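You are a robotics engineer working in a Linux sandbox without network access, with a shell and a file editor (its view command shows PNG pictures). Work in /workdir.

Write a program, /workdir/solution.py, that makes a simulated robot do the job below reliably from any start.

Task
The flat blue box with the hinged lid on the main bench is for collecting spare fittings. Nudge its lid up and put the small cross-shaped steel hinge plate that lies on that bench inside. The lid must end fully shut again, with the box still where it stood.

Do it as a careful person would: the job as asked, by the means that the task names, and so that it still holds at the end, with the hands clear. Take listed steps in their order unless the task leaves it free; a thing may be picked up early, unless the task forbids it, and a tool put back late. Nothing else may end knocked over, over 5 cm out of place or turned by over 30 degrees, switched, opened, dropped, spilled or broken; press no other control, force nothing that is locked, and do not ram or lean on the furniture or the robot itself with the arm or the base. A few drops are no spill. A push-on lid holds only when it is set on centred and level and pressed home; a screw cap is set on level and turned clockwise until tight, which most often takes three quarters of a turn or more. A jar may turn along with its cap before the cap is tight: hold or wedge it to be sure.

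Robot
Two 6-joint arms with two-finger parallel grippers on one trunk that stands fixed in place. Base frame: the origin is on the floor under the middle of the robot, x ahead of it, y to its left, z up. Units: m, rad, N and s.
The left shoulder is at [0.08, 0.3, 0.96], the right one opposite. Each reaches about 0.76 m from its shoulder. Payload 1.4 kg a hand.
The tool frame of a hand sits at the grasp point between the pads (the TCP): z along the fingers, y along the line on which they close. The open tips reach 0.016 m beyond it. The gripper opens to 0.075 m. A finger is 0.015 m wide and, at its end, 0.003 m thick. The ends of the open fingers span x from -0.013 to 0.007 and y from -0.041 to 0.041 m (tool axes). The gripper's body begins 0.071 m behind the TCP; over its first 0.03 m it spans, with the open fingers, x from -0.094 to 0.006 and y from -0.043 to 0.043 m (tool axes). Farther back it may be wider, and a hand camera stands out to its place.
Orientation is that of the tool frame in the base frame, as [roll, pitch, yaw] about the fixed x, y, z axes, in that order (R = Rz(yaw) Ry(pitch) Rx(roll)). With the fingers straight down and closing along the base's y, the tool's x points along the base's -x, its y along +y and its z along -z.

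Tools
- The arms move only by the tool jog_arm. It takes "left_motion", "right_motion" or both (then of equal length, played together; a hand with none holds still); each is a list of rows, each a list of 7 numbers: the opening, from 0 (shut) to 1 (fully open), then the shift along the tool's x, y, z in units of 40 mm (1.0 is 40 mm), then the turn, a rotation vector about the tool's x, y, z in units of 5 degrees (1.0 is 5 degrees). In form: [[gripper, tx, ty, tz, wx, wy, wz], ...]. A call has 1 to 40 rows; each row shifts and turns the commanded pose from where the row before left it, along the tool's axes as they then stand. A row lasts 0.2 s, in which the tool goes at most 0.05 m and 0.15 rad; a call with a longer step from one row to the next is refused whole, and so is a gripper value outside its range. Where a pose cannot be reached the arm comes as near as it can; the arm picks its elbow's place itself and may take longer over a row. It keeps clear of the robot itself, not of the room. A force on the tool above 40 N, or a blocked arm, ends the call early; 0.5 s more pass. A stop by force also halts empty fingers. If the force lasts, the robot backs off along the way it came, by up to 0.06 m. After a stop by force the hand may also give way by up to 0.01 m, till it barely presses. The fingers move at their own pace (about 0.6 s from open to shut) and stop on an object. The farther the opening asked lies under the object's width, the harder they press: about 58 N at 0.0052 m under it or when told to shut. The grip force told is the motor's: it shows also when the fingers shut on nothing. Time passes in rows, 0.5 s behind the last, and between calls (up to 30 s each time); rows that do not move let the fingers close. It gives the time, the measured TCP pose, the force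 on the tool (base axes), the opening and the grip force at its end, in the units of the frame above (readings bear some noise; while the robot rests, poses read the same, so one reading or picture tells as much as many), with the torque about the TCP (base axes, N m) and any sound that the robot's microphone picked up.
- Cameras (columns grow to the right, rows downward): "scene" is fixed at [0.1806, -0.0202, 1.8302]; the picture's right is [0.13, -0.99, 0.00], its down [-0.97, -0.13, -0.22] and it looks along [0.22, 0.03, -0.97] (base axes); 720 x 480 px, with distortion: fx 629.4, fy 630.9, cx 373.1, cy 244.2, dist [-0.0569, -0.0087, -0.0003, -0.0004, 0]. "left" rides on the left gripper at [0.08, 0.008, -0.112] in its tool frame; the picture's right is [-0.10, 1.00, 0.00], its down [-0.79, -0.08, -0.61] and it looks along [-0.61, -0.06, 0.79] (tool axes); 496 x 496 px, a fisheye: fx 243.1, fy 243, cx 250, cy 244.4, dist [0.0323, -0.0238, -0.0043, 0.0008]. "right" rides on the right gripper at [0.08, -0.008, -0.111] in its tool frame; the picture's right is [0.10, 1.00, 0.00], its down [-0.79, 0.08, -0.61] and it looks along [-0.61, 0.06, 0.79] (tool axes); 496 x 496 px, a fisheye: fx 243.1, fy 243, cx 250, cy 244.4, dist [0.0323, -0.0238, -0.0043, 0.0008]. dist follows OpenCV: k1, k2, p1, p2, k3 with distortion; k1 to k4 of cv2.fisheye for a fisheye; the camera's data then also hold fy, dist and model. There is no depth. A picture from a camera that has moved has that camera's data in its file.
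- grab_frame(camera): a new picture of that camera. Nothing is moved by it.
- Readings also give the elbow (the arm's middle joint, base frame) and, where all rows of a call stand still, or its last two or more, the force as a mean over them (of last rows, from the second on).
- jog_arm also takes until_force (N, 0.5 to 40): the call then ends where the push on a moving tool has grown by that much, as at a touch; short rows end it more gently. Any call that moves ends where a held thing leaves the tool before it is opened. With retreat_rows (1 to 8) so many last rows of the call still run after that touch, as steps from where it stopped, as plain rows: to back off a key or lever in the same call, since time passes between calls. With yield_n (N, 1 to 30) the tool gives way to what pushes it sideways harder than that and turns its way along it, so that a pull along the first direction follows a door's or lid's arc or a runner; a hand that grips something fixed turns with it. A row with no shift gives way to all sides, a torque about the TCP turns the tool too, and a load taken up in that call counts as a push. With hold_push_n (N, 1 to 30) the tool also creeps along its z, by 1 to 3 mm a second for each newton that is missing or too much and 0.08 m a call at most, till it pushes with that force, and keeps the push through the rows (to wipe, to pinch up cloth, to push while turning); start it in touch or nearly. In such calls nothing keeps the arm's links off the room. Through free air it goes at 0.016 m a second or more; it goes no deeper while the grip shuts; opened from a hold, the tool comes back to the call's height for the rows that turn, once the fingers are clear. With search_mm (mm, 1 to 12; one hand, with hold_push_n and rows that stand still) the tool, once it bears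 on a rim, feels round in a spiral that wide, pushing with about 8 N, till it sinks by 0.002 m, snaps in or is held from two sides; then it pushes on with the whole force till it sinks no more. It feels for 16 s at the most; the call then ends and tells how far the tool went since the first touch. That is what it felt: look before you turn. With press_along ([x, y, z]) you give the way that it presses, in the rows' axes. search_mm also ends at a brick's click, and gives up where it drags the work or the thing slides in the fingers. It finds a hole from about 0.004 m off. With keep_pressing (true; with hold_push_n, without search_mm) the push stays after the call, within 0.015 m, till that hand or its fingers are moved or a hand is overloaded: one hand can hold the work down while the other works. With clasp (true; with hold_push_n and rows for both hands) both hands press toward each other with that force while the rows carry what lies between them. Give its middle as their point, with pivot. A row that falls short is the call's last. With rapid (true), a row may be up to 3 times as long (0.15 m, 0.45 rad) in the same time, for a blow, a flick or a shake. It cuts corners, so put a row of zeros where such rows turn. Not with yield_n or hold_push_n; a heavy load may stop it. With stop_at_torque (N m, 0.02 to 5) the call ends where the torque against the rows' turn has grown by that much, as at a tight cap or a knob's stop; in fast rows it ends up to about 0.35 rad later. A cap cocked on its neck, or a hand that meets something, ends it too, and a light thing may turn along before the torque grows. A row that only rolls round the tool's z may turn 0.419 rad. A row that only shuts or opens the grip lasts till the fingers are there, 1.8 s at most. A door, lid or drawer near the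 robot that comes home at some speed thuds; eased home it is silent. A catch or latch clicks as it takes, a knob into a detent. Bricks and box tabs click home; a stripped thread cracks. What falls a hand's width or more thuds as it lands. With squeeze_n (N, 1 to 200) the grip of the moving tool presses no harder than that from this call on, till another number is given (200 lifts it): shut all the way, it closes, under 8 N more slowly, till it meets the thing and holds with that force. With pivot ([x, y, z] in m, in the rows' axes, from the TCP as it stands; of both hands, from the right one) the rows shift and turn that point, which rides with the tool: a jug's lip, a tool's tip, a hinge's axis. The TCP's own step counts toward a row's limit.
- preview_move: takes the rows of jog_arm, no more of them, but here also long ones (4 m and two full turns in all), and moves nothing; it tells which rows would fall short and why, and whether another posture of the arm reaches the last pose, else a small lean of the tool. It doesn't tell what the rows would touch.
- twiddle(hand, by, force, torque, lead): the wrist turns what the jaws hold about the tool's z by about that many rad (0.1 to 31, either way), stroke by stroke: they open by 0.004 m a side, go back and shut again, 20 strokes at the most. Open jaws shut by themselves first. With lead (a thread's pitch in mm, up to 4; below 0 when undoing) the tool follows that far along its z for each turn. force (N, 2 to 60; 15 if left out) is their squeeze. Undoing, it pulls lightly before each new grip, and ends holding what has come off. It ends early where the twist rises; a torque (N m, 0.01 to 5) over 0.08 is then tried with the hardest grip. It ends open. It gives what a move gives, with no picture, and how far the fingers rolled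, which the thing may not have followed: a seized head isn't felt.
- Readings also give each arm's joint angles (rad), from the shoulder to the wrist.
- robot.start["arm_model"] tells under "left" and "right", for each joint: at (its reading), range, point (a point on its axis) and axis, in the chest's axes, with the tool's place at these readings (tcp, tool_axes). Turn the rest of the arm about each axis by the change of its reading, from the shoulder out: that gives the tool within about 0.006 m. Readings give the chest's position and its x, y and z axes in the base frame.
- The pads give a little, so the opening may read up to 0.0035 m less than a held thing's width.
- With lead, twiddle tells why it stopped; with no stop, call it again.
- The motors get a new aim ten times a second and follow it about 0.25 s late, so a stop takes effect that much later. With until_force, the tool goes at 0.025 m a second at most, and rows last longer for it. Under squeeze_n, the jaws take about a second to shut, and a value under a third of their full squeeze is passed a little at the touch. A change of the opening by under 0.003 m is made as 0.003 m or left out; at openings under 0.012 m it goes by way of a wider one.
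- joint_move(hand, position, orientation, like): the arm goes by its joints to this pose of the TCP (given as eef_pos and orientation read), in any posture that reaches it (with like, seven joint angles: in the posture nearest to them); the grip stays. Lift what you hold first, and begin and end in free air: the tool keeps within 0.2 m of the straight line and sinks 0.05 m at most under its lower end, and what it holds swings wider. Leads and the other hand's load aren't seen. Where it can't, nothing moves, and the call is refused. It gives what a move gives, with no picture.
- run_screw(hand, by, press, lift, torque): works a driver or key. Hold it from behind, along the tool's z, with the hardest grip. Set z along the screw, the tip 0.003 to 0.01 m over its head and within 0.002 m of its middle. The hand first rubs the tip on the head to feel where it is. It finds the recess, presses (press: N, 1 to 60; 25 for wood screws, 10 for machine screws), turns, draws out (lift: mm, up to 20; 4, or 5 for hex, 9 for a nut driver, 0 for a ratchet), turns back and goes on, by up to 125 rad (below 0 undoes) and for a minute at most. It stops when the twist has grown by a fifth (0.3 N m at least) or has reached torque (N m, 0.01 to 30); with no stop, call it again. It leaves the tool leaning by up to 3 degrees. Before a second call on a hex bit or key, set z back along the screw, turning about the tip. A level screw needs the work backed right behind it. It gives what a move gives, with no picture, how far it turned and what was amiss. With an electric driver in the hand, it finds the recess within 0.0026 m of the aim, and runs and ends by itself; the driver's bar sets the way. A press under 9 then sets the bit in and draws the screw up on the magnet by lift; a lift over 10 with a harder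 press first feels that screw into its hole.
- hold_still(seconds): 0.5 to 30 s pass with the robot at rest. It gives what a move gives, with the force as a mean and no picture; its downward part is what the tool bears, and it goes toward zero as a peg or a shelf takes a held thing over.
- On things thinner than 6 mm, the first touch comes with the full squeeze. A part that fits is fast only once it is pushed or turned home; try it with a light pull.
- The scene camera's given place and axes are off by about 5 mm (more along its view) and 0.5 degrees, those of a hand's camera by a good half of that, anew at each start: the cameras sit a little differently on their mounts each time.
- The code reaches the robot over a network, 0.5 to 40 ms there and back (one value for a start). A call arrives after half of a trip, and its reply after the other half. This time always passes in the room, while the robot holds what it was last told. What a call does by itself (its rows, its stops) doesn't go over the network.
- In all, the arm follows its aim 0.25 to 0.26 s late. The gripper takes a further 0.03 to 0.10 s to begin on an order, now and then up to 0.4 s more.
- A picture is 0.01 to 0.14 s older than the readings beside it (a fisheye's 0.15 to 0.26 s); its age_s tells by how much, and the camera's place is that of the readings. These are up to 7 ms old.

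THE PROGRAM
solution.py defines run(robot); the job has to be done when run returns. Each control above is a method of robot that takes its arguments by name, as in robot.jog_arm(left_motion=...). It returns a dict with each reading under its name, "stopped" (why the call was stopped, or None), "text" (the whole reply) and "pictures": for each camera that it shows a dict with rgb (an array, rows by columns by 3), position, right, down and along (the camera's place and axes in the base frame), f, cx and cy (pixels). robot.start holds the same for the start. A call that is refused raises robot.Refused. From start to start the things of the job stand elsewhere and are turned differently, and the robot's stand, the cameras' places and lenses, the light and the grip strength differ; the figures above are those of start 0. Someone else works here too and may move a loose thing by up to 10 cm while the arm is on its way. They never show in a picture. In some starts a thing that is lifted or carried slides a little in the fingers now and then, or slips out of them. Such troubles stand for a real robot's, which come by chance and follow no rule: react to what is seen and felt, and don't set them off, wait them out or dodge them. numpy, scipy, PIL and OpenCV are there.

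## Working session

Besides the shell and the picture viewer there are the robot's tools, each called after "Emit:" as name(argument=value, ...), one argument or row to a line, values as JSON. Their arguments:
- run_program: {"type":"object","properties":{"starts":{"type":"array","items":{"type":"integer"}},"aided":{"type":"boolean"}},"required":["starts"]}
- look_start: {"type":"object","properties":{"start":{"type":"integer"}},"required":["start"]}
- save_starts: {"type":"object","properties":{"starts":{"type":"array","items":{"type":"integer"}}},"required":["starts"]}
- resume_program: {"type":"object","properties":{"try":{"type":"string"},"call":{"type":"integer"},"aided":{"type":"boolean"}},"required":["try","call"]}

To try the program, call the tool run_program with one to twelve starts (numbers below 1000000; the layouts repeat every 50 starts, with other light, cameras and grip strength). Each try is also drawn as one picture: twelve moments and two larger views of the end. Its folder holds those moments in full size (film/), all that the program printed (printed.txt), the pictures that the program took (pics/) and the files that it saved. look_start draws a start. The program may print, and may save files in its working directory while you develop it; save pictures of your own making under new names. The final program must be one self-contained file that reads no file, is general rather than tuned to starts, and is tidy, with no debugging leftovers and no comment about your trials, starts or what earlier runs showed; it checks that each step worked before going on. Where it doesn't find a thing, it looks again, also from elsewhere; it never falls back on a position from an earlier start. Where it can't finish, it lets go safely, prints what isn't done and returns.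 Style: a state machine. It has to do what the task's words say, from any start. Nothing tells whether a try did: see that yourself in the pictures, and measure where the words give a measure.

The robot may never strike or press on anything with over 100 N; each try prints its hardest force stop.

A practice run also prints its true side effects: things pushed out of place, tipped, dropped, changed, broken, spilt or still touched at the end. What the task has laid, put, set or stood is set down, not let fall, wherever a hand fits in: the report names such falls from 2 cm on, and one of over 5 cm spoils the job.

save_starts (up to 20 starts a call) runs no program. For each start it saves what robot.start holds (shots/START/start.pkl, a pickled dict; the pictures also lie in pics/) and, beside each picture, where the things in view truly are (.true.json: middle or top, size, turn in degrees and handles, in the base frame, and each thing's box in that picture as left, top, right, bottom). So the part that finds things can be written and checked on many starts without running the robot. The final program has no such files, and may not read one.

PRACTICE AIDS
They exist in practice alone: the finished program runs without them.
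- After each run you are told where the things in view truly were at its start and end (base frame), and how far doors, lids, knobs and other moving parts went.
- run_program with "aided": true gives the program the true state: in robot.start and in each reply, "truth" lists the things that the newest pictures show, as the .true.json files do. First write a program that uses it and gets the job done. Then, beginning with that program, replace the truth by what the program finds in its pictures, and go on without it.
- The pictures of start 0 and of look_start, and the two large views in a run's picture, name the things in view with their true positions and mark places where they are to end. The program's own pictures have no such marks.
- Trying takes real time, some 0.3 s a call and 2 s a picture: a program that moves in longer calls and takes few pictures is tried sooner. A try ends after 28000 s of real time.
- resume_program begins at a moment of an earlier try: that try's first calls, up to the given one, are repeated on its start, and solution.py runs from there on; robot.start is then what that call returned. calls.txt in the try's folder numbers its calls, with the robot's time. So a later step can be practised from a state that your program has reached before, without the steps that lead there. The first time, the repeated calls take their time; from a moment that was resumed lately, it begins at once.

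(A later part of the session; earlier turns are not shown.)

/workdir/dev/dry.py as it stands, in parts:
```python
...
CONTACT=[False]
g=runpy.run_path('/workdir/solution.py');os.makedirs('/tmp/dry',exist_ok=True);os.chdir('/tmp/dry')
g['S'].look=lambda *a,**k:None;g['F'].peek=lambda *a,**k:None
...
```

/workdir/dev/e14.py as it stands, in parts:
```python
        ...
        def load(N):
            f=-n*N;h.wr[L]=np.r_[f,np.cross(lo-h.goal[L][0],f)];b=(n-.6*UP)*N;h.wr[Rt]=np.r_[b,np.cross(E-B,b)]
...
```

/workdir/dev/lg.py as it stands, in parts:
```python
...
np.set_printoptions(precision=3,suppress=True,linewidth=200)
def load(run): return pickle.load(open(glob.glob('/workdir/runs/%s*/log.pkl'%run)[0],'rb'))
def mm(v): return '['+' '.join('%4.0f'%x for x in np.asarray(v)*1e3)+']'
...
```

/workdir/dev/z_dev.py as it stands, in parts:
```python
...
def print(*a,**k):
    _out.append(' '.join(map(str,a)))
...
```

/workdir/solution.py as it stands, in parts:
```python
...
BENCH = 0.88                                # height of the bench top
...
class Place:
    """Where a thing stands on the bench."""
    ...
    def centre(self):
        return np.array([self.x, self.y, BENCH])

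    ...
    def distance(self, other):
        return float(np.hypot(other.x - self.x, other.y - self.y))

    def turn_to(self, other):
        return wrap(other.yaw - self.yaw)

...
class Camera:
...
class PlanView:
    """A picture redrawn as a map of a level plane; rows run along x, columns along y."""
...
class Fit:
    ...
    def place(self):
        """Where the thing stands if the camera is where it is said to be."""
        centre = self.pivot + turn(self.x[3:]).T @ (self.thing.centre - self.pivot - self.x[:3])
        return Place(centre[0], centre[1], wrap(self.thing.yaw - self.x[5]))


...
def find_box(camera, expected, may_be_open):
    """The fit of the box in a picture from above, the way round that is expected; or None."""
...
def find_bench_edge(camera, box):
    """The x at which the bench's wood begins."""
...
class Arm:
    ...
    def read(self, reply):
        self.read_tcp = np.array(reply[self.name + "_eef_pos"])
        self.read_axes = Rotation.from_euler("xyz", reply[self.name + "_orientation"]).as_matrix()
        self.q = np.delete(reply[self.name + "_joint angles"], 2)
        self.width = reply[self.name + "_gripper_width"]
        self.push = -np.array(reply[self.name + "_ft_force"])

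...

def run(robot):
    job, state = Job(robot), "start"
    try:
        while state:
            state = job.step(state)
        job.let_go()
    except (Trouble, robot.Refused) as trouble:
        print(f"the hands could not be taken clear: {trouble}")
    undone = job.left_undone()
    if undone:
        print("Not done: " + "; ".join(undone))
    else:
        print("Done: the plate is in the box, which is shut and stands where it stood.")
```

View /workdir/runs/075_start1003/film.png

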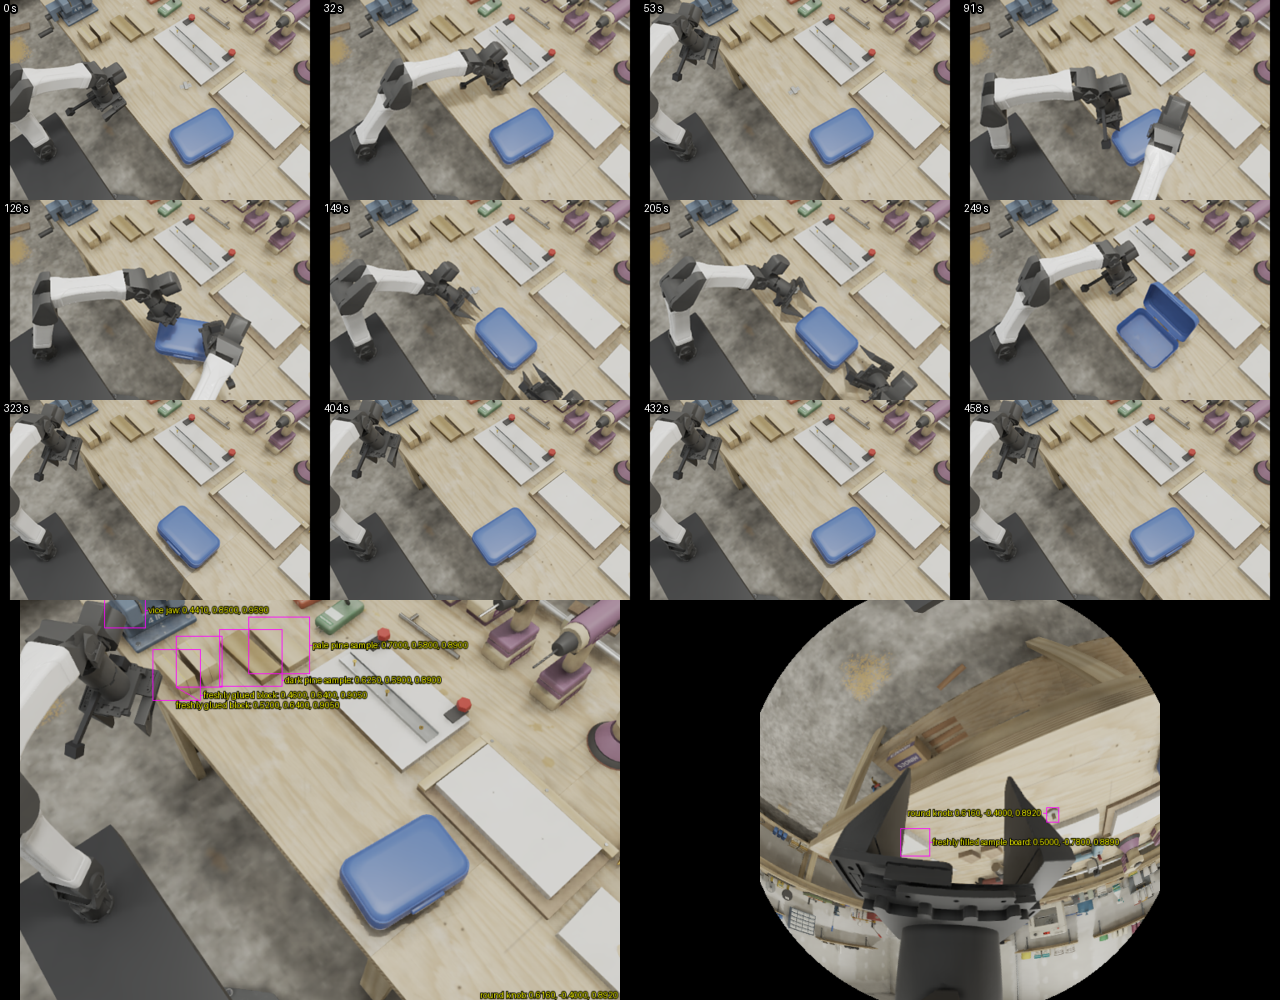

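View /workdir/runs/075_start1008/film.png

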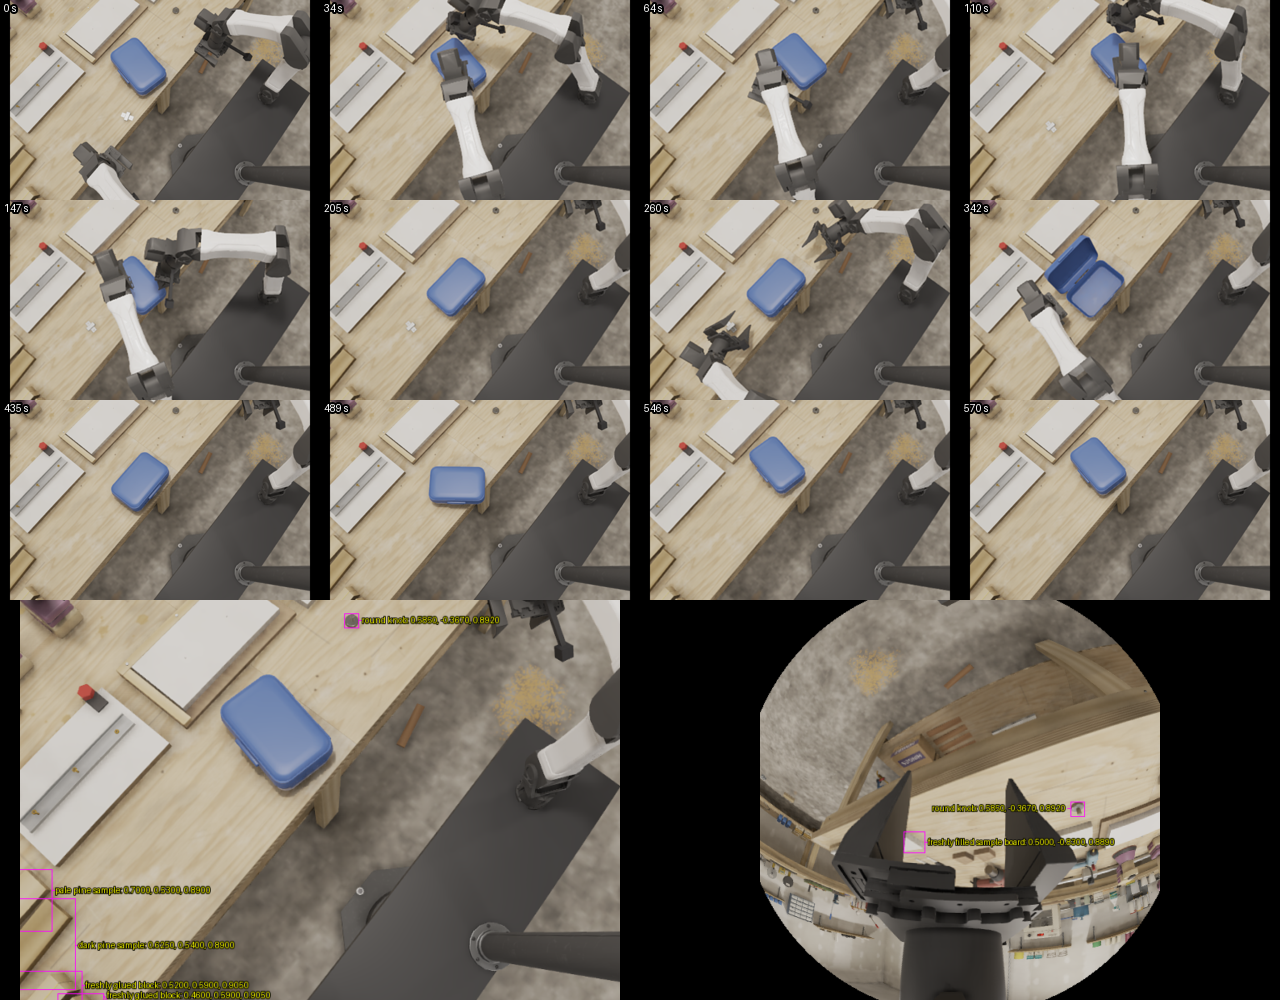

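View /workdir/runs/075_start1014/film.png

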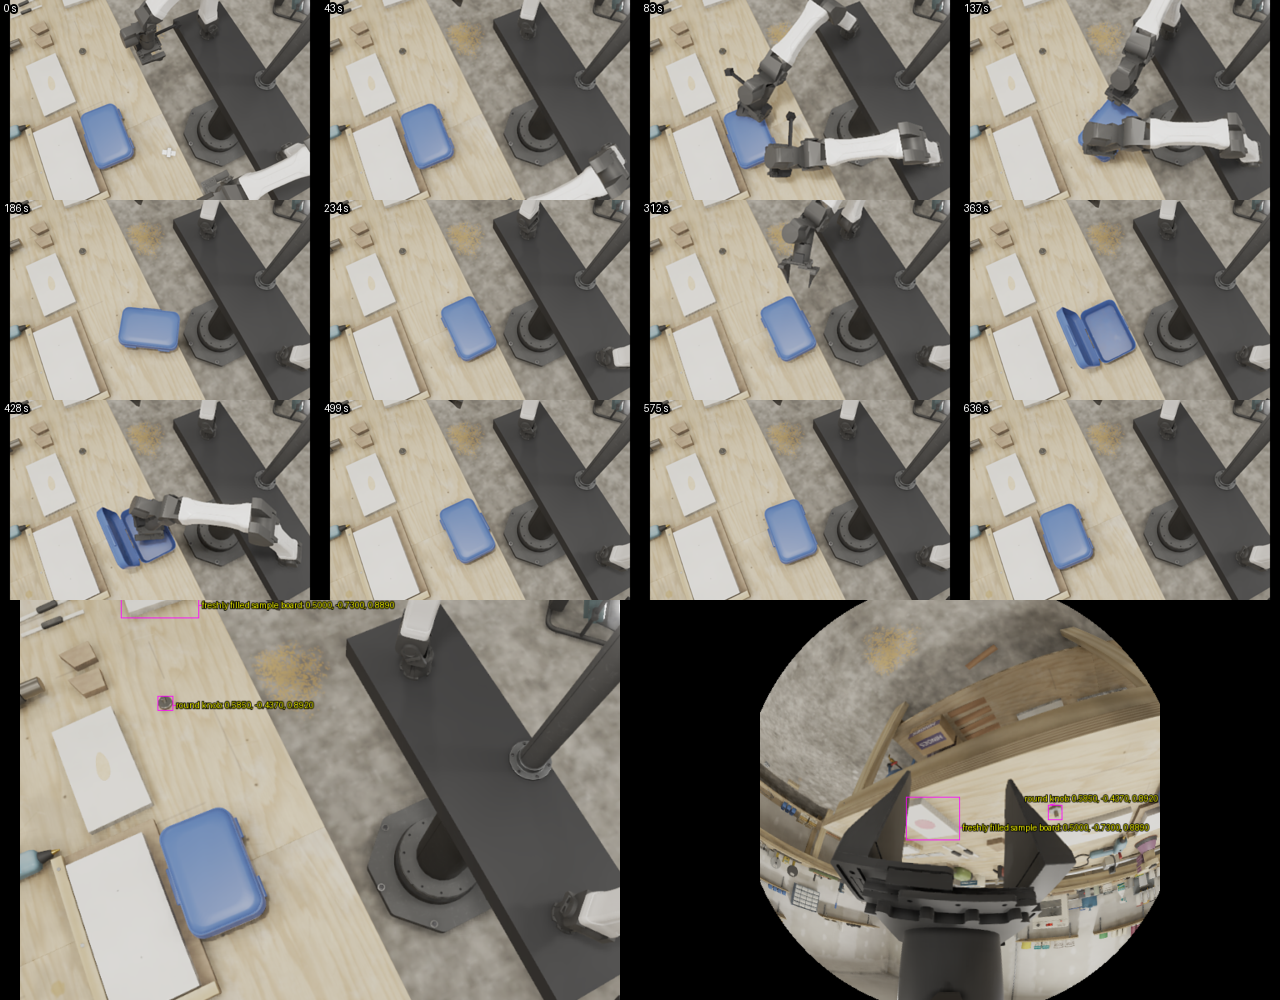

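Emit:
run_program(
  starts=[2001,2004,2005,2006,2007,2011,2018,2019,2021,2024,2028,2029],
)

```text
start 2001: the program ran to its end; ended at 469 s after 371 calls; force stops 1, the hardest at 40 N; side effects: none; picture: runs/076_start2001/film.png
truly, at the start (base frame, m): hinge plate middle [0.478, 0.19, 0.884], turned -152.0 degrees; lunch box middle [0.536, -0.148, 0.901], turned -34.0 degrees; lunch box lid middle [0.535, -0.15, 0.947], turned to -0.0 degrees (shut 0.0, open 105.0); round knob middle [0.635, -0.401, 0.892], turned 90.0 degrees; freshly glued block middle [0.51, 0.59, 0.905], turned -88.0 degrees; freshly glued block middle [0.57, 0.59, 0.905], turned -90.0 degrees; dark pine sample middle [0.675, 0.54, 0.89], turned -87.0 degrees; pale pine sample middle [0.75, 0.53, 0.89], turned -90.0 degrees; filled trim board middle [0.8, -0.45, 0.889], turned -88.0 degrees
truly, at the end (base frame, m): hinge plate middle [0.506, -0.139, 0.888], turned -113.0 degrees; lunch box top [0.538, -0.145, 0.884], turned -32.0 degrees; freshly glued block middle [0.51, 0.59, 0.905], turned -88.0 degrees; freshly glued block middle [0.57, 0.59, 0.905], turned -90.0 degrees; round knob middle [0.635, -0.401, 0.892], turned 90.0 degrees; dark pine sample middle [0.675, 0.54, 0.89], turned -87.0 degrees; lunch box lid middle [0.537, -0.147, 0.947], turned to -0.0 degrees (shut 0.0, open 105.0); lunch box middle [0.538, -0.145, 0.901], turned -32.0 degrees
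truly, parts that move: lunch box lid turns from 0 (shut) to 105 (open) degrees: -0 at the start, -0 to 105 on the way, -0 at the end; vice handle turns from 0 (shut) to 1440 (open) degrees: -0 at the start, -0 to -0 on the way, -0 at the end; vice jaw slides from 0 (shut) to 24 (open) mm: -0 at the start, -0 to -0 on the way, -0 at the end; middle runner screw slides from 0 (shut) to 14 (open) mm: 0 at the start, 0 to 0 on the way, 0 at the end; left runner screw slides from 0 (shut) to 14 (open) mm: 0 at the start, 0 to 0 on the way, 0 at the end; right runner screw slides from 0 (shut) to 14 (open) mm: 14 at the start, 14 to 14 on the way, 14 at the end
Done: the plate is in the box, which is shut and stands where it stood.

start 2004: the program ran to its end; ended at 486 s after 386 calls; force stops 0; side effects: none; picture: runs/076_start2004/film.png
truly, at the start (base frame, m): hinge plate middle [0.432, 0.174, 0.884], turned -63.0 degrees; lunch box top [0.453, -0.053, 0.884], turned -162.0 degrees; round knob middle [0.535, -0.245, 0.892], turned 90.0 degrees; lunch box middle [0.453, -0.053, 0.901], turned -162.0 degrees; lunch box lid middle [0.452, -0.05, 0.947], turned to -0.0 degrees (shut 0.0, open 105.0); freshly glued block middle [0.41, 0.64, 0.905], turned -88.0 degrees; freshly glued block middle [0.47, 0.64, 0.905], turned -90.0 degrees; dark pine sample middle [0.575, 0.59, 0.89], turned -87.0 degrees; filled trim board middle [0.7, -0.4, 0.889], turned -88.0 degrees; middle runner screw middle [0.74, 0.3, 0.91], slid to 0.0 (shut 0.0, open 0.014); pale pine sample middle [0.65, 0.58, 0.89], turned -90.0 degrees; left runner screw middle [0.74, 0.41, 0.91], slid to 0.0 (shut 0.0, open 0.014); right runner screw middle [0.74, 0.19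, 0.896], slid to 0.014 (shut 0.0, open 0.014)
truly, at the end (base frame, m): dark pine sample middle [0.575, 0.59, 0.89], turned -87.0 degrees; round knob middle [0.535, -0.245, 0.892], turned 90.0 degrees; freshly filled sample board middle [0.45, -0.78, 0.889], turned -93.0 degrees; pale pine sample middle [0.65, 0.58, 0.89], turned -90.0 degrees; mitred return piece middle [0.67, -0.6, 0.889], turned -90.0 degrees; filled trim board middle [0.7, -0.4, 0.889], turned -88.0 degrees
truly, parts that move: lunch box lid turns from 0 (shut) to 105 (open) degrees: -0 at the start, -0 to 105 on the way, -0 at the end; middle runner screw slides from 0 (shut) to 14 (open) mm: 0 at the start, 0 to 0 on the way, 0 at the end; left runner screw slides from 0 (shut) to 14 (open) mm: 0 at the start, 0 to 0 on the way, 0 at the end; right runner screw slides from 0 (shut) to 14 (open) mm: 14 at the start, 14 to 14 on the way, 14 at the end; cordless drill chuck turns from 0 (shut) to 360 (open) degrees: 0 at the start, 0 to 0 on the way, 0 at the end; vice jaw slides from 0 (shut) to 24 (open) mm: -0 at the start, -0 to -0 on the way, -0 at the end; vice handle turns from 0 (shut) to 1440 (open) degrees: -0 at the start, -0 to -0 on the way, -0 at the end; cordless screwdriver chuck turns from 0 (shut) to 360 (open) degrees: -0 at the start, -0 to -0 on the way, -0 at the end
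pick_plate: the plate is no longer where it was
Done: the plate is in the box, which is shut and stands where it stood.

start 2005: the program ran to its end; ended at 439 s after 349 calls; force stops 0; side effects: none; picture: runs/076_start2005/film.png
truly, at the start (base frame, m): hinge plate middle [0.554, 0.226, 0.884], turned 22.0 degrees; lunch box top [0.484, -0.058, 0.884], turned 41.0 degrees; round knob middle [0.585, -0.271, 0.892], turned 90.0 degrees; lunch box middle [0.484, -0.058, 0.901], turned 41.0 degrees; lunch box lid middle [0.486, -0.06, 0.947], turned to -0.0 degrees (shut 0.0, open 105.0); freshly glued block middle [0.46, 0.69, 0.905], turned -88.0 degrees; freshly glued block middle [0.52, 0.69, 0.905], turned -90.0 degrees; filled trim board middle [0.75, -0.35, 0.889], turned -88.0 degrees
truly, at the end (base frame, m): freshly filled sample board middle [0.5, -0.73, 0.889], turned -93.0 degrees; round knob middle [0.585, -0.271, 0.892], turned 90.0 degrees; dark pine sample middle [0.625, 0.64, 0.89], turned -87.0 degrees; mitred return piece middle [0.72, -0.55, 0.889], turned -90.0 degrees
truly, parts that move: lunch box lid turns from 0 (shut) to 105 (open) degrees: -0 at the start, -0 to 105 on the way, -0 at the end; right runner screw slides from 0 (shut) to 14 (open) mm: 14 at the start, 14 to 14 on the way, 14 at the end; middle runner screw slides from 0 (shut) to 14 (open) mm: 0 at the start, 0 to 0 on the way, 0 at the end; vice handle turns from 0 (shut) to 1440 (open) degrees: -0 at the start, -0 to -0 on the way, -0 at the end; left runner screw slides from 0 (shut) to 14 (open) mm: 0 at the start, 0 to 0 on the way, 0 at the end; glue gun switch turns from -25 (shut) to 25 (open) degrees: -25 at the start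, -25 to -25 on the way, -25 at the end; glue gun trigger slides from 0 (shut) to 9 (open) mm: -0 at the start, -0 to -0 on the way, -0 at the end; cordless drill chuck turns from 0 (shut) to 360 (open) degrees: 0 at the start, 0 to 0 on the way, 0 at the end
Done: the plate is in the box, which is shut and stands where it stood.

start 2006: the program ran to its end; ended at 452 s after 357 calls; force stops 0; side effects: none; picture: runs/076_start2006/film.png
truly, at the start (base frame, m): hinge plate middle [0.534, 0.243, 0.884], turned -143.0 degrees; round knob middle [0.535, -0.27, 0.892], turned 90.0 degrees; lunch box middle [0.466, -0.038, 0.901], turned 86.0 degrees; lunch box lid middle [0.469, -0.038, 0.947], turned to -0.0 degrees (shut 0.0, open 105.0); filled trim board middle [0.7, -0.35, 0.889], turned -88.0 degrees; freshly glued block middle [0.41, 0.69, 0.905], turned -88.0 degrees; freshly glued block middle [0.47, 0.69, 0.905], turned -90.0 degrees; dark pine sample middle [0.575, 0.64, 0.89], turned -87.0 degrees; mitred return piece middle [0.67, -0.55, 0.889], turned -90.0 degrees; right runner screw middle [0.74, 0.24, 0.896], slid to 0.014 (shut 0.0, open 0.014); middle runner screw middle [0.74, 0.35, 0.91], slid to 0.0 (shut 0.0, open 0.014)
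truly, at the end (base frame, m): round knob middle [0.535, -0.27, 0.892], turned 90.0 degrees; dark pine sample middle [0.575, 0.64, 0.89], turned -87.0 degrees; freshly filled sample board middle [0.45, -0.73, 0.889], turned -93.0 degrees; pale pine sample middle [0.65, 0.63, 0.89], turned -90.0 degrees; mitred return piece middle [0.67, -0.55, 0.889], turned -90.0 degrees; mitred return piece middle [0.67, -0.625, 0.889], turned -85.0 degrees; filled trim board middle [0.7, -0.35, 0.889], turned -88.0 degrees; left runner screw middle [0.74, 0.46, 0.91], slid to 0.0 (shut 0.0, open 0.014)
truly, parts that move: lunch box lid turns from 0 (shut) to 105 (open) degrees: -0 at the start, -0 to 105 on the way, -0 at the end; right runner screw slides from 0 (shut) to 14 (open) mm: 14 at the start, 14 to 14 on the way, 14 at the end; middle runner screw slides from 0 (shut) to 14 (open) mm: 0 at the start, 0 to 0 on the way, 0 at the end; left runner screw slides from 0 (shut) to 14 (open) mm: 0 at the start, 0 to 0 on the way, 0 at the end; cordless drill chuck turns from 0 (shut) to 360 (open) degrees: 0 at the start, 0 to 0 on the way, 0 at the end; glue gun switch turns from -25 (shut) to 25 (open) degrees: -25 at the start, -25 to -25 on the way, -25 at the end; glue gun trigger slides from 0 (shut) to 9 (open) mm: -0 at the start, -0 to -0 on the way, -0 at the end; cordless screwdriver chuck turns from 0 (shut) to 360 (open) degrees: -0 at the start, -0 to -0 on the way, -0 at the end
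Done: the plate is in the box, which is shut and stands where it stood.

start 2007: the program ran to its end; ended at 432 s after 358 calls; force stops 0; side effects: none; picture: runs/076_start2007/film.png
truly, at the start (base frame, m): hinge plate middle [0.597, 0.305, 0.884], turned -111.0 degrees; round knob middle [0.635, -0.245, 0.892], turned 90.0 degrees; lunch box middle [0.535, -0.075, 0.901], turned -59.0 degrees; lunch box lid middle [0.533, -0.076, 0.947], turned to -0.0 degrees (shut 0.0, open 105.0); freshly glued block middle [0.51, 0.64, 0.905], turned -88.0 degrees; freshly glued block middle [0.57, 0.64, 0.905], turned -90.0 degrees; dark pine sample middle [0.675, 0.59, 0.89], turned -87.0 degrees; filled trim board middle [0.8, -0.4, 0.889], turned -88.0 degrees; middle runner screw middle [0.84, 0.3, 0.91], slid to 0.0 (shut 0.0, open 0.014)
truly, at the end (base frame, m): freshly glued block middle [0.51, 0.64, 0.905], turned -88.0 degrees; freshly glued block middle [0.57, 0.64, 0.905], turned -90.0 degrees; vice handle middle [0.395, 0.85, 0.875], turned to -0.0 degrees (shut 0.0, open 1440.0); freshly filled sample board middle [0.55, -0.78, 0.889], turned -93.0 degrees; dark pine sample middle [0.675, 0.59, 0.89], turned -87.0 degrees; vice jaw middle [0.491, 0.85, 0.959], slid to -0.0 (shut 0.0, open 0.024); round knob middle [0.635, -0.245, 0.892], turned 90.0 degrees
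truly, parts that move: lunch box lid turns from 0 (shut) to 105 (open) degrees: -0 at the start, -0 to 105 on the way, -0 at the end; middle runner screw slides from 0 (shut) to 14 (open) mm: 0 at the start, 0 to 0 on the way, 0 at the end; vice handle turns from 0 (shut) to 1440 (open) degrees: -0 at the start, -0 to -0 on the way, -0 at the end; vice jaw slides from 0 (shut) to 24 (open) mm: -0 at the start, -0 to -0 on the way, -0 at the end; left runner screw slides from 0 (shut) to 14 (open) mm: 0 at the start, 0 to 0 on the way, 0 at the end; cordless drill chuck turns from 0 (shut) to 360 (open) degrees: 0 at the start, 0 to 0 on the way, 0 at the end; glue gun switch turns from -25 (shut) to 25 (open) degrees: -25 at the start, -25 to -25 on the way, -25 at the end; glue gun trigger slides from 0 (shut) to 9 (open) mm: -0 at the start, -0 to -0 on the way, -0 at the end
Done: the plate is in the box, which is shut and stands where it stood.

start 2011: the program ran to its end; ended at 429 s after 368 calls; force stops 0; side effects: none; picture: runs/076_start2011/film.png
truly, at the start (base frame, m): hinge plate middle [0.472, 0.109, 0.884], turned 5.0 degrees; lunch box top [0.526, -0.052, 0.884], turned -133.0 degrees; round knob middle [0.592, -0.35, 0.892], turned 90.0 degrees; lunch box middle [0.526, -0.052, 0.901], turned -133.0 degrees; lunch box lid middle [0.524, -0.05, 0.947], turned to -0.0 degrees (shut 0.0, open 105.0); filled trim board middle [0.7, -0.35, 0.889], turned -88.0 degrees; freshly glued block middle [0.41, 0.69, 0.905], turned -88.0 degrees; freshly glued block middle [0.47, 0.69, 0.905], turned -90.0 degrees; dark pine sample middle [0.575, 0.64, 0.89], turned -87.0 degrees; mitred return piece middle [0.67, -0.55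, 0.889], turned -90.0 degrees; middle runner screw middle [0.74, 0.35, 0.91], slid to 0.0 (shut 0.0, open 0.014)
truly, at the end (base frame, m): lunch box top [0.53, -0.05, 0.884], turned -134.0 degrees; freshly glued block middle [0.41, 0.69, 0.905], turned -88.0 degrees; freshly glued block middle [0.47, 0.69, 0.905], turned -90.0 degrees; freshly filled sample board middle [0.45, -0.73, 0.889], turned -93.0 degrees; dark pine sample middle [0.575, 0.64, 0.89], turned -87.0 degrees; round knob middle [0.592, -0.35, 0.892], turned 90.0 degrees; pale pine sample middle [0.65, 0.63, 0.89], turned -90.0 degrees; mitred return piece middle [0.67, -0.55, 0.889], turned -90.0 degrees; vice jaw middle [0.391, 0.9, 0.959], slid to -0.0 (shut 0.0, open 0.024); vice handle middle [0.295, 0.9, 0.875], turned to -0.0 degrees (shut 0.0, open 1440.0); mitred return piece middle [0.67, -0.625, 0.889], turned -85.0 degrees
truly, parts that move: lunch box lid turns from 0 (shut) to 105 (open) degrees: -0 at the start, -0 to 105 on the way, -0 at the end; middle runner screw slides from 0 (shut) to 14 (open) mm: 0 at the start, 0 to 0 on the way, 0 at the end; left runner screw slides from 0 (shut) to 14 (open) mm: 0 at the start, 0 to 0 on the way, 0 at the end; cordless drill chuck turns from 0 (shut) to 360 (open) degrees: 0 at the start, 0 to 0 on the way, 0 at the end; vice jaw slides from 0 (shut) to 24 (open) mm: -0 at the start, -0 to -0 on the way, -0 at the end; vice handle turns from 0 (shut) to 1440 (open) degrees: -0 at the start, -0 to -0 on the way, -0 at the end; right runner screw slides from 0 (shut) to 14 (open) mm: 14 at the start, 14 to 14 on the way, 14 at the end; glue gun switch turns from -25 (shut) to 25 (open) degrees: -25 at the start, -25 to -25 on the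 way, -25 at the end
pick_plate: the plate is no longer where it was
Done: the plate is in the box, which is shut and stands where it stood.

start 2018: the program ran to its end; ended at 516 s after 450 calls; force stops 0; side effects: none; picture: runs/076_start2018/film.png
truly, at the start (base frame, m): hinge plate middle [0.568, 0.132, 0.884], turned 35.0 degrees; round knob middle [0.585, -0.344, 0.892], turned 90.0 degrees; lunch box middle [0.49, -0.083, 0.901], turned -41.0 degrees; lunch box lid middle [0.488, -0.085, 0.947], turned to -0.0 degrees (shut 0.0, open 105.0); freshly glued block middle [0.46, 0.64, 0.905], turned -88.0 degrees; freshly glued block middle [0.52, 0.64, 0.905], turned -90.0 degrees; dark pine sample middle [0.625, 0.59, 0.89], turned -87.0 degrees
truly, at the end (base frame, m): lunch box top [0.494, -0.084, 0.884], turned -41.0 degrees; round knob middle [0.585, -0.344, 0.892], turned 90.0 degrees; dark pine sample middle [0.625, 0.59, 0.89], turned -87.0 degrees; freshly filled sample board middle [0.5, -0.78, 0.889], turned -93.0 degrees; lunch box lid middle [0.493, -0.086, 0.947], turned to -0.0 degrees (shut 0.0, open 105.0); pale pine sample middle [0.7, 0.58, 0.89], turned -90.0 degrees
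truly, parts that move: lunch box lid turns from 0 (shut) to 105 (open) degrees: -0 at the start, -0 to 105 on the way, -0 at the end; right runner screw slides from 0 (shut) to 14 (open) mm: 14 at the start, 14 to 14 on the way, 14 at the end; middle runner screw slides from 0 (shut) to 14 (open) mm: 0 at the start, 0 to 0 on the way, 0 at the end; left runner screw slides from 0 (shut) to 14 (open) mm: 0 at the start, 0 to 0 on the way, 0 at the end; vice handle turns from 0 (shut) to 1440 (open) degrees: -0 at the start, -0 to -0 on the way, -0 at the end; vice jaw slides from 0 (shut) to 24 (open) mm: -0 at the start, -0 to -0 on the way, -0 at the end; cordless drill chuck turns from 0 (shut) to 360 (open) degrees: 0 at the start, 0 to 0 on the way, 0 at the end; glue gun switch turns from -25 (shut) to 25 (open) degrees: -25 at the start, -25 to -25 on the way, -25 at the end
Done: the plate is in the box, which is shut and stands where it stood.

start 2019: the program ran to its end; ended at 466 s after 371 calls; force stops 1, the hardest at 40 N; side effects: none; picture: runs/076_start2019/film.png
truly, at the start (base frame, m): hinge plate middle [0.506, 0.206, 0.884], turned -151.0 degrees; lunch box middle [0.485, -0.156, 0.901], turned 156.0 degrees; lunch box lid middle [0.486, -0.154, 0.947], turned to -0.0 degrees (shut 0.0, open 105.0); round knob middle [0.634, -0.35, 0.892], turned 90.0 degrees; freshly glued block middle [0.46, 0.69, 0.905], turned -88.0 degrees; freshly glued block middle [0.52, 0.69, 0.905], turned -90.0 degrees; filled trim board middle [0.75, -0.35, 0.889], turned -88.0 degrees
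truly, at the end (base frame, m): lunch box top [0.487, -0.156, 0.884], turned 157.0 degrees; freshly glued block middle [0.46, 0.69, 0.905], turned -88.0 degrees; freshly glued block middle [0.52, 0.69, 0.905], turned -90.0 degrees; freshly filled sample board middle [0.5, -0.73, 0.889], turned -93.0 degrees; lunch box lid middle [0.488, -0.154, 0.947], turned to -0.0 degrees (shut 0.0, open 105.0); round knob middle [0.634, -0.35, 0.892], turned 90.0 degrees; dark pine sample middle [0.625, 0.64, 0.89], turned -87.0 degrees; lunch box middle [0.487, -0.156, 0.902], turned 157.0 degrees; vice handle middle [0.345, 0.9, 0.875], turned to -0.0 degrees (shut 0.0, open 1440.0); vice jaw middle [0.441, 0.9, 0.959], slid to -0.0 (shut 0.0, open 0.024); mitred return piece middle [0.72, -0.55, 0.889], turned -90.0 degrees
truly, parts that move: lunch box lid turns from 0 (shut) to 105 (open) degrees: -0 at the start, -0 to 105 on the way, -0 at the end; vice handle turns from 0 (shut) to 1440 (open) degrees: -0 at the start, -0 to -0 on the way, -0 at the end; middle runner screw slides from 0 (shut) to 14 (open) mm: 0 at the start, 0 to 0 on the way, 0 at the end; left runner screw slides from 0 (shut) to 14 (open) mm: 0 at the start, 0 to 0 on the way, 0 at the end; glue gun trigger slides from 0 (shut) to 9 (open) mm: -0 at the start, -0 to -0 on the way, -0 at the end; vice jaw slides from 0 (shut) to 24 (open) mm: -0 at the start, -0 to -0 on the way, -0 at the end; cordless drill chuck turns from 0 (shut) to 360 (open) degrees: 0 at the start, 0 to 0 on the way, 0 at the end; glue gun switch turns from -25 (shut) to 25 (open) degrees: -25 at the start, -25 to -25 on the way, -25 at the end
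Done: the plate is in the box, which is shut and stands where it stood.

start 2021: the program ran to its end; ended at 483 s after 377 calls; force stops 0; side effects: none; picture: runs/076_start2021/film.png
truly, at the start (base frame, m): hinge plate middle [0.507, 0.12, 0.884], turned 3.0 degrees; freshly glued block middle [0.41, 0.64, 0.905], turned -88.0 degrees; lunch box middle [0.518, 0.007, 0.901], turned -179.0 degrees; lunch box lid middle [0.518, 0.01, 0.947], turned to -0.0 degrees (shut 0.0, open 105.0); freshly glued block middle [0.47, 0.64, 0.905], turned -90.0 degrees; dark pine sample middle [0.575, 0.59, 0.89], turned -87.0 degrees; filled trim board middle [0.7, -0.4, 0.889], turned -88.0 degrees; middle runner screw middle [0.74, 0.3, 0.91], slid to 0.0 (shut 0.0, open 0.014); pale pine sample middle [0.65, 0.58, 0.89], turned -90.0 degrees; right runner screw middle [0.74, 0.19, 0.896], slid to 0.014 (shut 0.0, open 0.014); left runner screw middle [0.74, 0.41, 0.91], slid to 0.0 (shut 0.0, open 0.014)
truly, at the end (base frame, m): round knob middle [0.428, -0.4, 0.892], turned 90.0 degrees; freshly glued block middle [0.41, 0.64, 0.905], turned -88.0 degrees; freshly glued block middle [0.47, 0.64, 0.905], turned -90.0 degrees; dark pine sample middle [0.575, 0.59, 0.89], turned -87.0 degrees; freshly filled sample board middle [0.45, -0.78, 0.889], turned -93.0 degrees; vice jaw middle [0.391, 0.85, 0.959], slid to -0.0 (shut 0.0, open 0.024); pale pine sample middle [0.65, 0.58, 0.89], turned -90.0 degrees; vice handle middle [0.295, 0.85, 0.875], turned to -0.0 degrees (shut 0.0, open 1440.0); mitred return piece middle [0.67, -0.6, 0.889], turned -90.0 degrees; filled trim board middle [0.7, -0.4, 0.889], turned -88.0 degrees
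truly, parts that move: lunch box lid turns from 0 (shut) to 105 (open) degrees: -0 at the start, -0 to 105 on the way, -0 at the end; middle runner screw slides from 0 (shut) to 14 (open) mm: 0 at the start, 0 to 0 on the way, 0 at the end; right runner screw slides from 0 (shut) to 14 (open) mm: 14 at the start, 14 to 14 on the way, 14 at the end; left runner screw slides from 0 (shut) to 14 (open) mm: 0 at the start, 0 to 0 on the way, 0 at the end; vice jaw slides from 0 (shut) to 24 (open) mm: -0 at the start, -0 to -0 on the way, -0 at the end; vice handle turns from 0 (shut) to 1440 (open) degrees: -0 at the start, -0 to -0 on the way, -0 at the end; cordless drill chuck turns from 0 (shut) to 360 (open) degrees: 0 at the start, 0 to 0 on the way, 0 at the end; cordless screwdriver chuck turns from 0 (shut) to 360 (open) degrees: -0 at the start, -0 to -0 on the way, -0 at the end
pick_plate: the plate is no longer where it was
Done: the plate is in the box, which is shut and stands where it stood.

start 2024: the program ran to its end; ended at 347 s after 275 calls; force stops 0; side effects: none; picture: runs/076_start2024/film.png
truly, at the start (base frame, m): hinge plate middle [0.466, 0.292, 0.884], turned -120.0 degrees; lunch box middle [0.445, -0.125, 0.901], turned -89.0 degrees; lunch box lid middle [0.442, -0.125, 0.947], turned to -0.0 degrees (shut 0.0, open 105.0); round knob middle [0.585, -0.286, 0.892], turned 90.0 degrees; freshly glued block middle [0.46, 0.64, 0.905], turned -88.0 degrees; freshly glued block middle [0.52, 0.64, 0.905], turned -90.0 degrees; dark pine sample middle [0.625, 0.59, 0.89], turned -87.0 degrees
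truly, at the end (base frame, m): lunch box top [0.448, -0.127, 0.884], turned -89.0 degrees; freshly glued block middle [0.46, 0.64, 0.905], turned -88.0 degrees; freshly glued block middle [0.52, 0.64, 0.905], turned -90.0 degrees; round knob middle [0.585, -0.286, 0.892], turned 90.0 degrees; dark pine sample middle [0.625, 0.59, 0.89], turned -87.0 degrees; lunch box lid middle [0.445, -0.127, 0.947], turned to -0.0 degrees (shut 0.0, open 105.0); lunch box middle [0.448, -0.127, 0.902], turned -89.0 degrees; freshly filled sample board middle [0.5, -0.78, 0.889], turned -93.0 degrees; pale pine sample middle [0.7, 0.58, 0.89], turned -90.0 degrees
truly, parts that move: lunch box lid turns from 0 (shut) to 105 (open) degrees: -0 at the start, -0 to 105 on the way, -0 at the end; middle runner screw slides from 0 (shut) to 14 (open) mm: 0 at the start, 0 to 0 on the way, 0 at the end; left runner screw slides from 0 (shut) to 14 (open) mm: 0 at the start, 0 to 0 on the way, 0 at the end; vice handle turns from 0 (shut) to 1440 (open) degrees: -0 at the start, -0 to -0 on the way, -0 at the end; vice jaw slides from 0 (shut) to 24 (open) mm: -0 at the start, -0 to -0 on the way, -0 at the end; cordless drill chuck turns from 0 (shut) to 360 (open) degrees: 0 at the start, 0 to 0 on the way, 0 at the end; cordless screwdriver chuck turns from 0 (shut) to 360 (open) degrees: -0 at the start, -0 to -0 on the way, -0 at the end; glue gun switch turns from -25 (shut) to 25 (open) degrees: -25 at the start, -25 to -25 on the way, -25 at the end
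Done: the plate is in the box, which is shut and stands where it stood.

start 2028: the program ran to its end; ended at 422 s after 347 calls; force stops 0; side effects: none; picture: runs/076_start2028/film.png
truly, at the start (base frame, m): hinge plate middle [0.532, 0.026, 0.884], turned -63.0 degrees; lunch box top [0.436, -0.163, 0.884], turned -142.0 degrees; lunch box middle [0.436, -0.163, 0.901], turned -142.0 degrees; lunch box lid middle [0.434, -0.161, 0.947], turned to -0.0 degrees (shut 0.0, open 105.0); round knob middle [0.535, -0.491, 0.892], turned 90.0 degrees; freshly glued block middle [0.41, 0.64, 0.905], turned -88.0 degrees; freshly glued block middle [0.47, 0.64, 0.905], turned -90.0 degrees; dark pine sample middle [0.575, 0.59, 0.89], turned -87.0 degrees; filled trim board middle [0.7, -0.4, 0.889], turned -88.0 degrees; middle runner screw middle [0.74, 0.3, 0.91], slid to 0.0 (shut 0.0, open 0.014); mitred return piece middle [0.67, -0.6, 0.889], turned -90.0 degrees; freshly filled sample board middle [0.45, -0.78, 0.889], turned -93.0 degrees; pale pine sample middle [0.65, 0.58, 0.89], turned -90.0 degrees; right runner screw middle [0.74, 0.19, 0.896], slid to 0.014 (shut 0.0, open 0.014)
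truly, at the end (base frame, m): freshly glued block middle [0.41, 0.64, 0.905], turned -88.0 degrees; round knob middle [0.535, -0.491, 0.892], turned 90.0 degrees; freshly glued block middle [0.47, 0.64, 0.905], turned -90.0 degrees; dark pine sample middle [0.575, 0.59, 0.89], turned -87.0 degrees; lunch box lid middle [0.439, -0.158, 0.947], turned to -0.0 degrees (shut 0.0, open 105.0); lunch box middle [0.441, -0.16, 0.902], turned -142.0 degrees; freshly filled sample board middle [0.45, -0.78, 0.889], turned -93.0 degrees; pale pine sample middle [0.65, 0.58, 0.89], turned -90.0 degrees; mitred return piece middle [0.67, -0.6, 0.889], turned -90.0 degrees; filled trim board middle [0.7, -0.4, 0.889], turned -88.0 degrees; mitred return piece middle [0.67, -0.675, 0.889], turned -85.0 degrees
truly, parts that move: lunch box lid turns from 0 (shut) to 105 (open) degrees: -0 at the start, -0 to 105 on the way, -0 at the end; middle runner screw slides from 0 (shut) to 14 (open) mm: 0 at the start, 0 to 0 on the way, 0 at the end; right runner screw slides from 0 (shut) to 14 (open) mm: 14 at the start, 14 to 14 on the way, 14 at the end; left runner screw slides from 0 (shut) to 14 (open) mm: 0 at the start, 0 to 0 on the way, 0 at the end; vice jaw slides from 0 (shut) to 24 (open) mm: -0 at the start, -0 to -0 on the way, -0 at the end; vice handle turns from 0 (shut) to 1440 (open) degrees: -0 at the start, -0 to -0 on the way, -0 at the end; cordless drill chuck turns from 0 (shut) to 360 (open) degrees: 0 at the start, 0 to 0 on the way, 0 at the end; cordless screwdriver chuck turns from 0 (shut) to 360 (open) degrees: -0 at the start, -0 to -0 on the way, -0 at the end
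Done: the plate is in the box, which is shut and stands where it stood.

start 2029: the program ran to its end; ended at 393 s after 324 calls; force stops 0; side effects: none; picture: runs/076_start2029/film.png
truly, at the start (base frame, m): hinge plate middle [0.491, 0.208, 0.884], turned -50.0 degrees; lunch box middle [0.501, -0.152, 0.901], turned -38.0 degrees; lunch box lid middle [0.499, -0.154, 0.947], turned to -0.0 degrees (shut 0.0, open 105.0); round knob middle [0.585, -0.315, 0.892], turned 90.0 degrees; freshly glued block middle [0.46, 0.64, 0.905], turned -88.0 degrees; freshly glued block middle [0.52, 0.64, 0.905], turned -90.0 degrees; dark pine sample middle [0.625, 0.59, 0.89], turned -87.0 degrees
truly, at the end (base frame, m): hinge plate middle [0.474, -0.147, 0.888], turned -50.0 degrees; lunch box top [0.504, -0.152, 0.884], turned -37.0 degrees; freshly glued block middle [0.46, 0.64, 0.905], turned -88.0 degrees; freshly glued block middle [0.52, 0.64, 0.905], turned -90.0 degrees; round knob middle [0.585, -0.315, 0.892], turned 90.0 degrees; lunch box lid middle [0.502, -0.154, 0.947], turned to -0.0 degrees (shut 0.0, open 105.0); freshly filled sample board middle [0.5, -0.78, 0.889], turned -93.0 degrees; lunch box middle [0.504, -0.152, 0.902], turned -37.0 degrees
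truly, parts that move: lunch box lid turns from 0 (shut) to 105 (open) degrees: -0 at the start, -0 to 105 on the way, -0 at the end; vice handle turns from 0 (shut) to 1440 (open) degrees: -0 at the start, -0 to -0 on the way, -0 at the end; right runner screw slides from 0 (shut) to 14 (open) mm: 14 at the start, 14 to 14 on the way, 14 at the end; middle runner screw slides from 0 (shut) to 14 (open) mm: 0 at the start, 0 to 0 on the way, 0 at the end; left runner screw slides from 0 (shut) to 14 (open) mm: 0 at the start, 0 to 0 on the way, 0 at the end; vice jaw slides from 0 (shut) to 24 (open) mm: -0 at the start, -0 to -0 on the way, -0 at the end; cordless drill chuck turns from 0 (shut) to 360 (open) degrees: 0 at the start, 0 to 0 on the way, 0 at the end; cordless screwdriver chuck turns from 0 (shut) to 360 (open) degrees: -0 at the start, -0 to -0 on the way, -0 at the end
pick_plate: the plate is no longer where it was
Done: the plate is in the box, which is shut and stands where it stood.
```

```bash
cd /workdir; ls runs/076_start2001/pics | head -8; cat runs/076_start2001/pics/$(ls runs/076_start2001/pics | grep scene.json | head -1) | head -c 600; echo; ls runs/076_start2001/film; grep -v "jog_arm$\|hold_still$\|grab_frame$" runs/076_start2001/calls.txt runs/076_start2019/calls.txt | head
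```

```text
000_left.json
000_left.png
000_right.json
000_right.png
000_scene.json
000_scene.png
003_scene.json
003_scene.png
{"position": [0.3578, 0.0099, 1.8554], "right": [0.1175, -0.9931, 0.0], "down": [-0.9915, -0.1173, -0.0565], "along": [0.0561, 0.0066, -0.9984], "f": 629.4, "cx": 373.1, "cy": 244.2, "fy": 630.9, "dist": [-0.0569, -0.0087, -0.0003, -0.0004, 0], "model": "radial", "age_s": 0.116}
00_0s.png
01_32s.png
02_67s.png
03_85s.png
04_119s.png
05_162s.png
06_213s.png
07_281s.png
08_358s.png
09_401s.png
10_440s.png
11_469s.png
```

```bash
cd /workdir; cat > dev/ver.py <<'EOF'
"""python dev/ver.py RUNPREFIX: start / last open view / end of each try, and the box's shift"""
import sys,json,glob
exec(open('/workdir/solution.py').read().split('def run(robot)')[0])
def cam(f):
    d=json.load(open(f[:-3]+'json'));d['rgb']=cv2.imread(f)[...,::-1].copy();return Camera(d)
def crop(c,p,t):
    im=PlanView(c,BENCH+.03,p.centre[:2]-.15,p.centre[:2]+.15,.0012).rgb[::-1,::-1,::-1][:250,:250].copy();cv2.putText(im,t,(4,16),0,.5,(0,0,0),2);return im
rows=[]
for d in sorted(glob.glob('/workdir/runs/%s*'%sys.argv[1])):
    F=sorted(glob.glob(d+'/pics/*_scene.png'));a,z=cam(F[1]),cam(F[-1]);p=find_box(a,None,False).place();q=find_box(z,p,False).place()
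    spot=Place(max(find_bench_edge(a,p)+.062,.48),0,np.pi/2);op=None
    for f in F[::-1]:
        c=cam(f);fit=find_box(c,spot,True)
        if fit and fit.lid_angle>1: op=(c,fit.place(),f[-13:-10]);break
    n=d.split('start')[-1];print(n,'shift %.1f mm, turn %.1f deg'%(p.distance(q)*1e3,np.degrees(p.turn_to(q))),'open view',op and op[2])
    rows.append(np.hstack([crop(a,p,n+' start'),crop(op[0],op[1],'open '+op[2]),crop(z,p,'end')]))
rows+=[0*rows[0]]*(len(rows)%2);cv2.imwrite('/tmp/ver.png',np.vstack([np.hstack(rows[i:i+2]) for i in range(0,len(rows),2)]))
EOF
python dev/ver.py 076
```

```text
2001 shift 4.2 mm, turn 1.9 deg open view 238
2004 shift 4.3 mm, turn 0.4 deg open view 288
2005 shift 4.1 mm, turn 0.6 deg open view 232
2006 shift 2.3 mm, turn -1.2 deg open view 245
2007 shift 5.0 mm, turn 1.2 deg open view 215
2011 shift 5.0 mm, turn -1.8 deg open view 290
2018 shift 4.6 mm, turn -0.4 deg open view 344
2019 shift 2.1 mm, turn 1.0 deg open view 265
2021 shift 2.3 mm, turn 0.2 deg open view 269
2024 shift 3.5 mm, turn -0.0 deg open view 212
2028 shift 5.4 mm, turn -0.3 deg open view 266
2029 shift 2.6 mm, turn 1.2 deg open view 238
```

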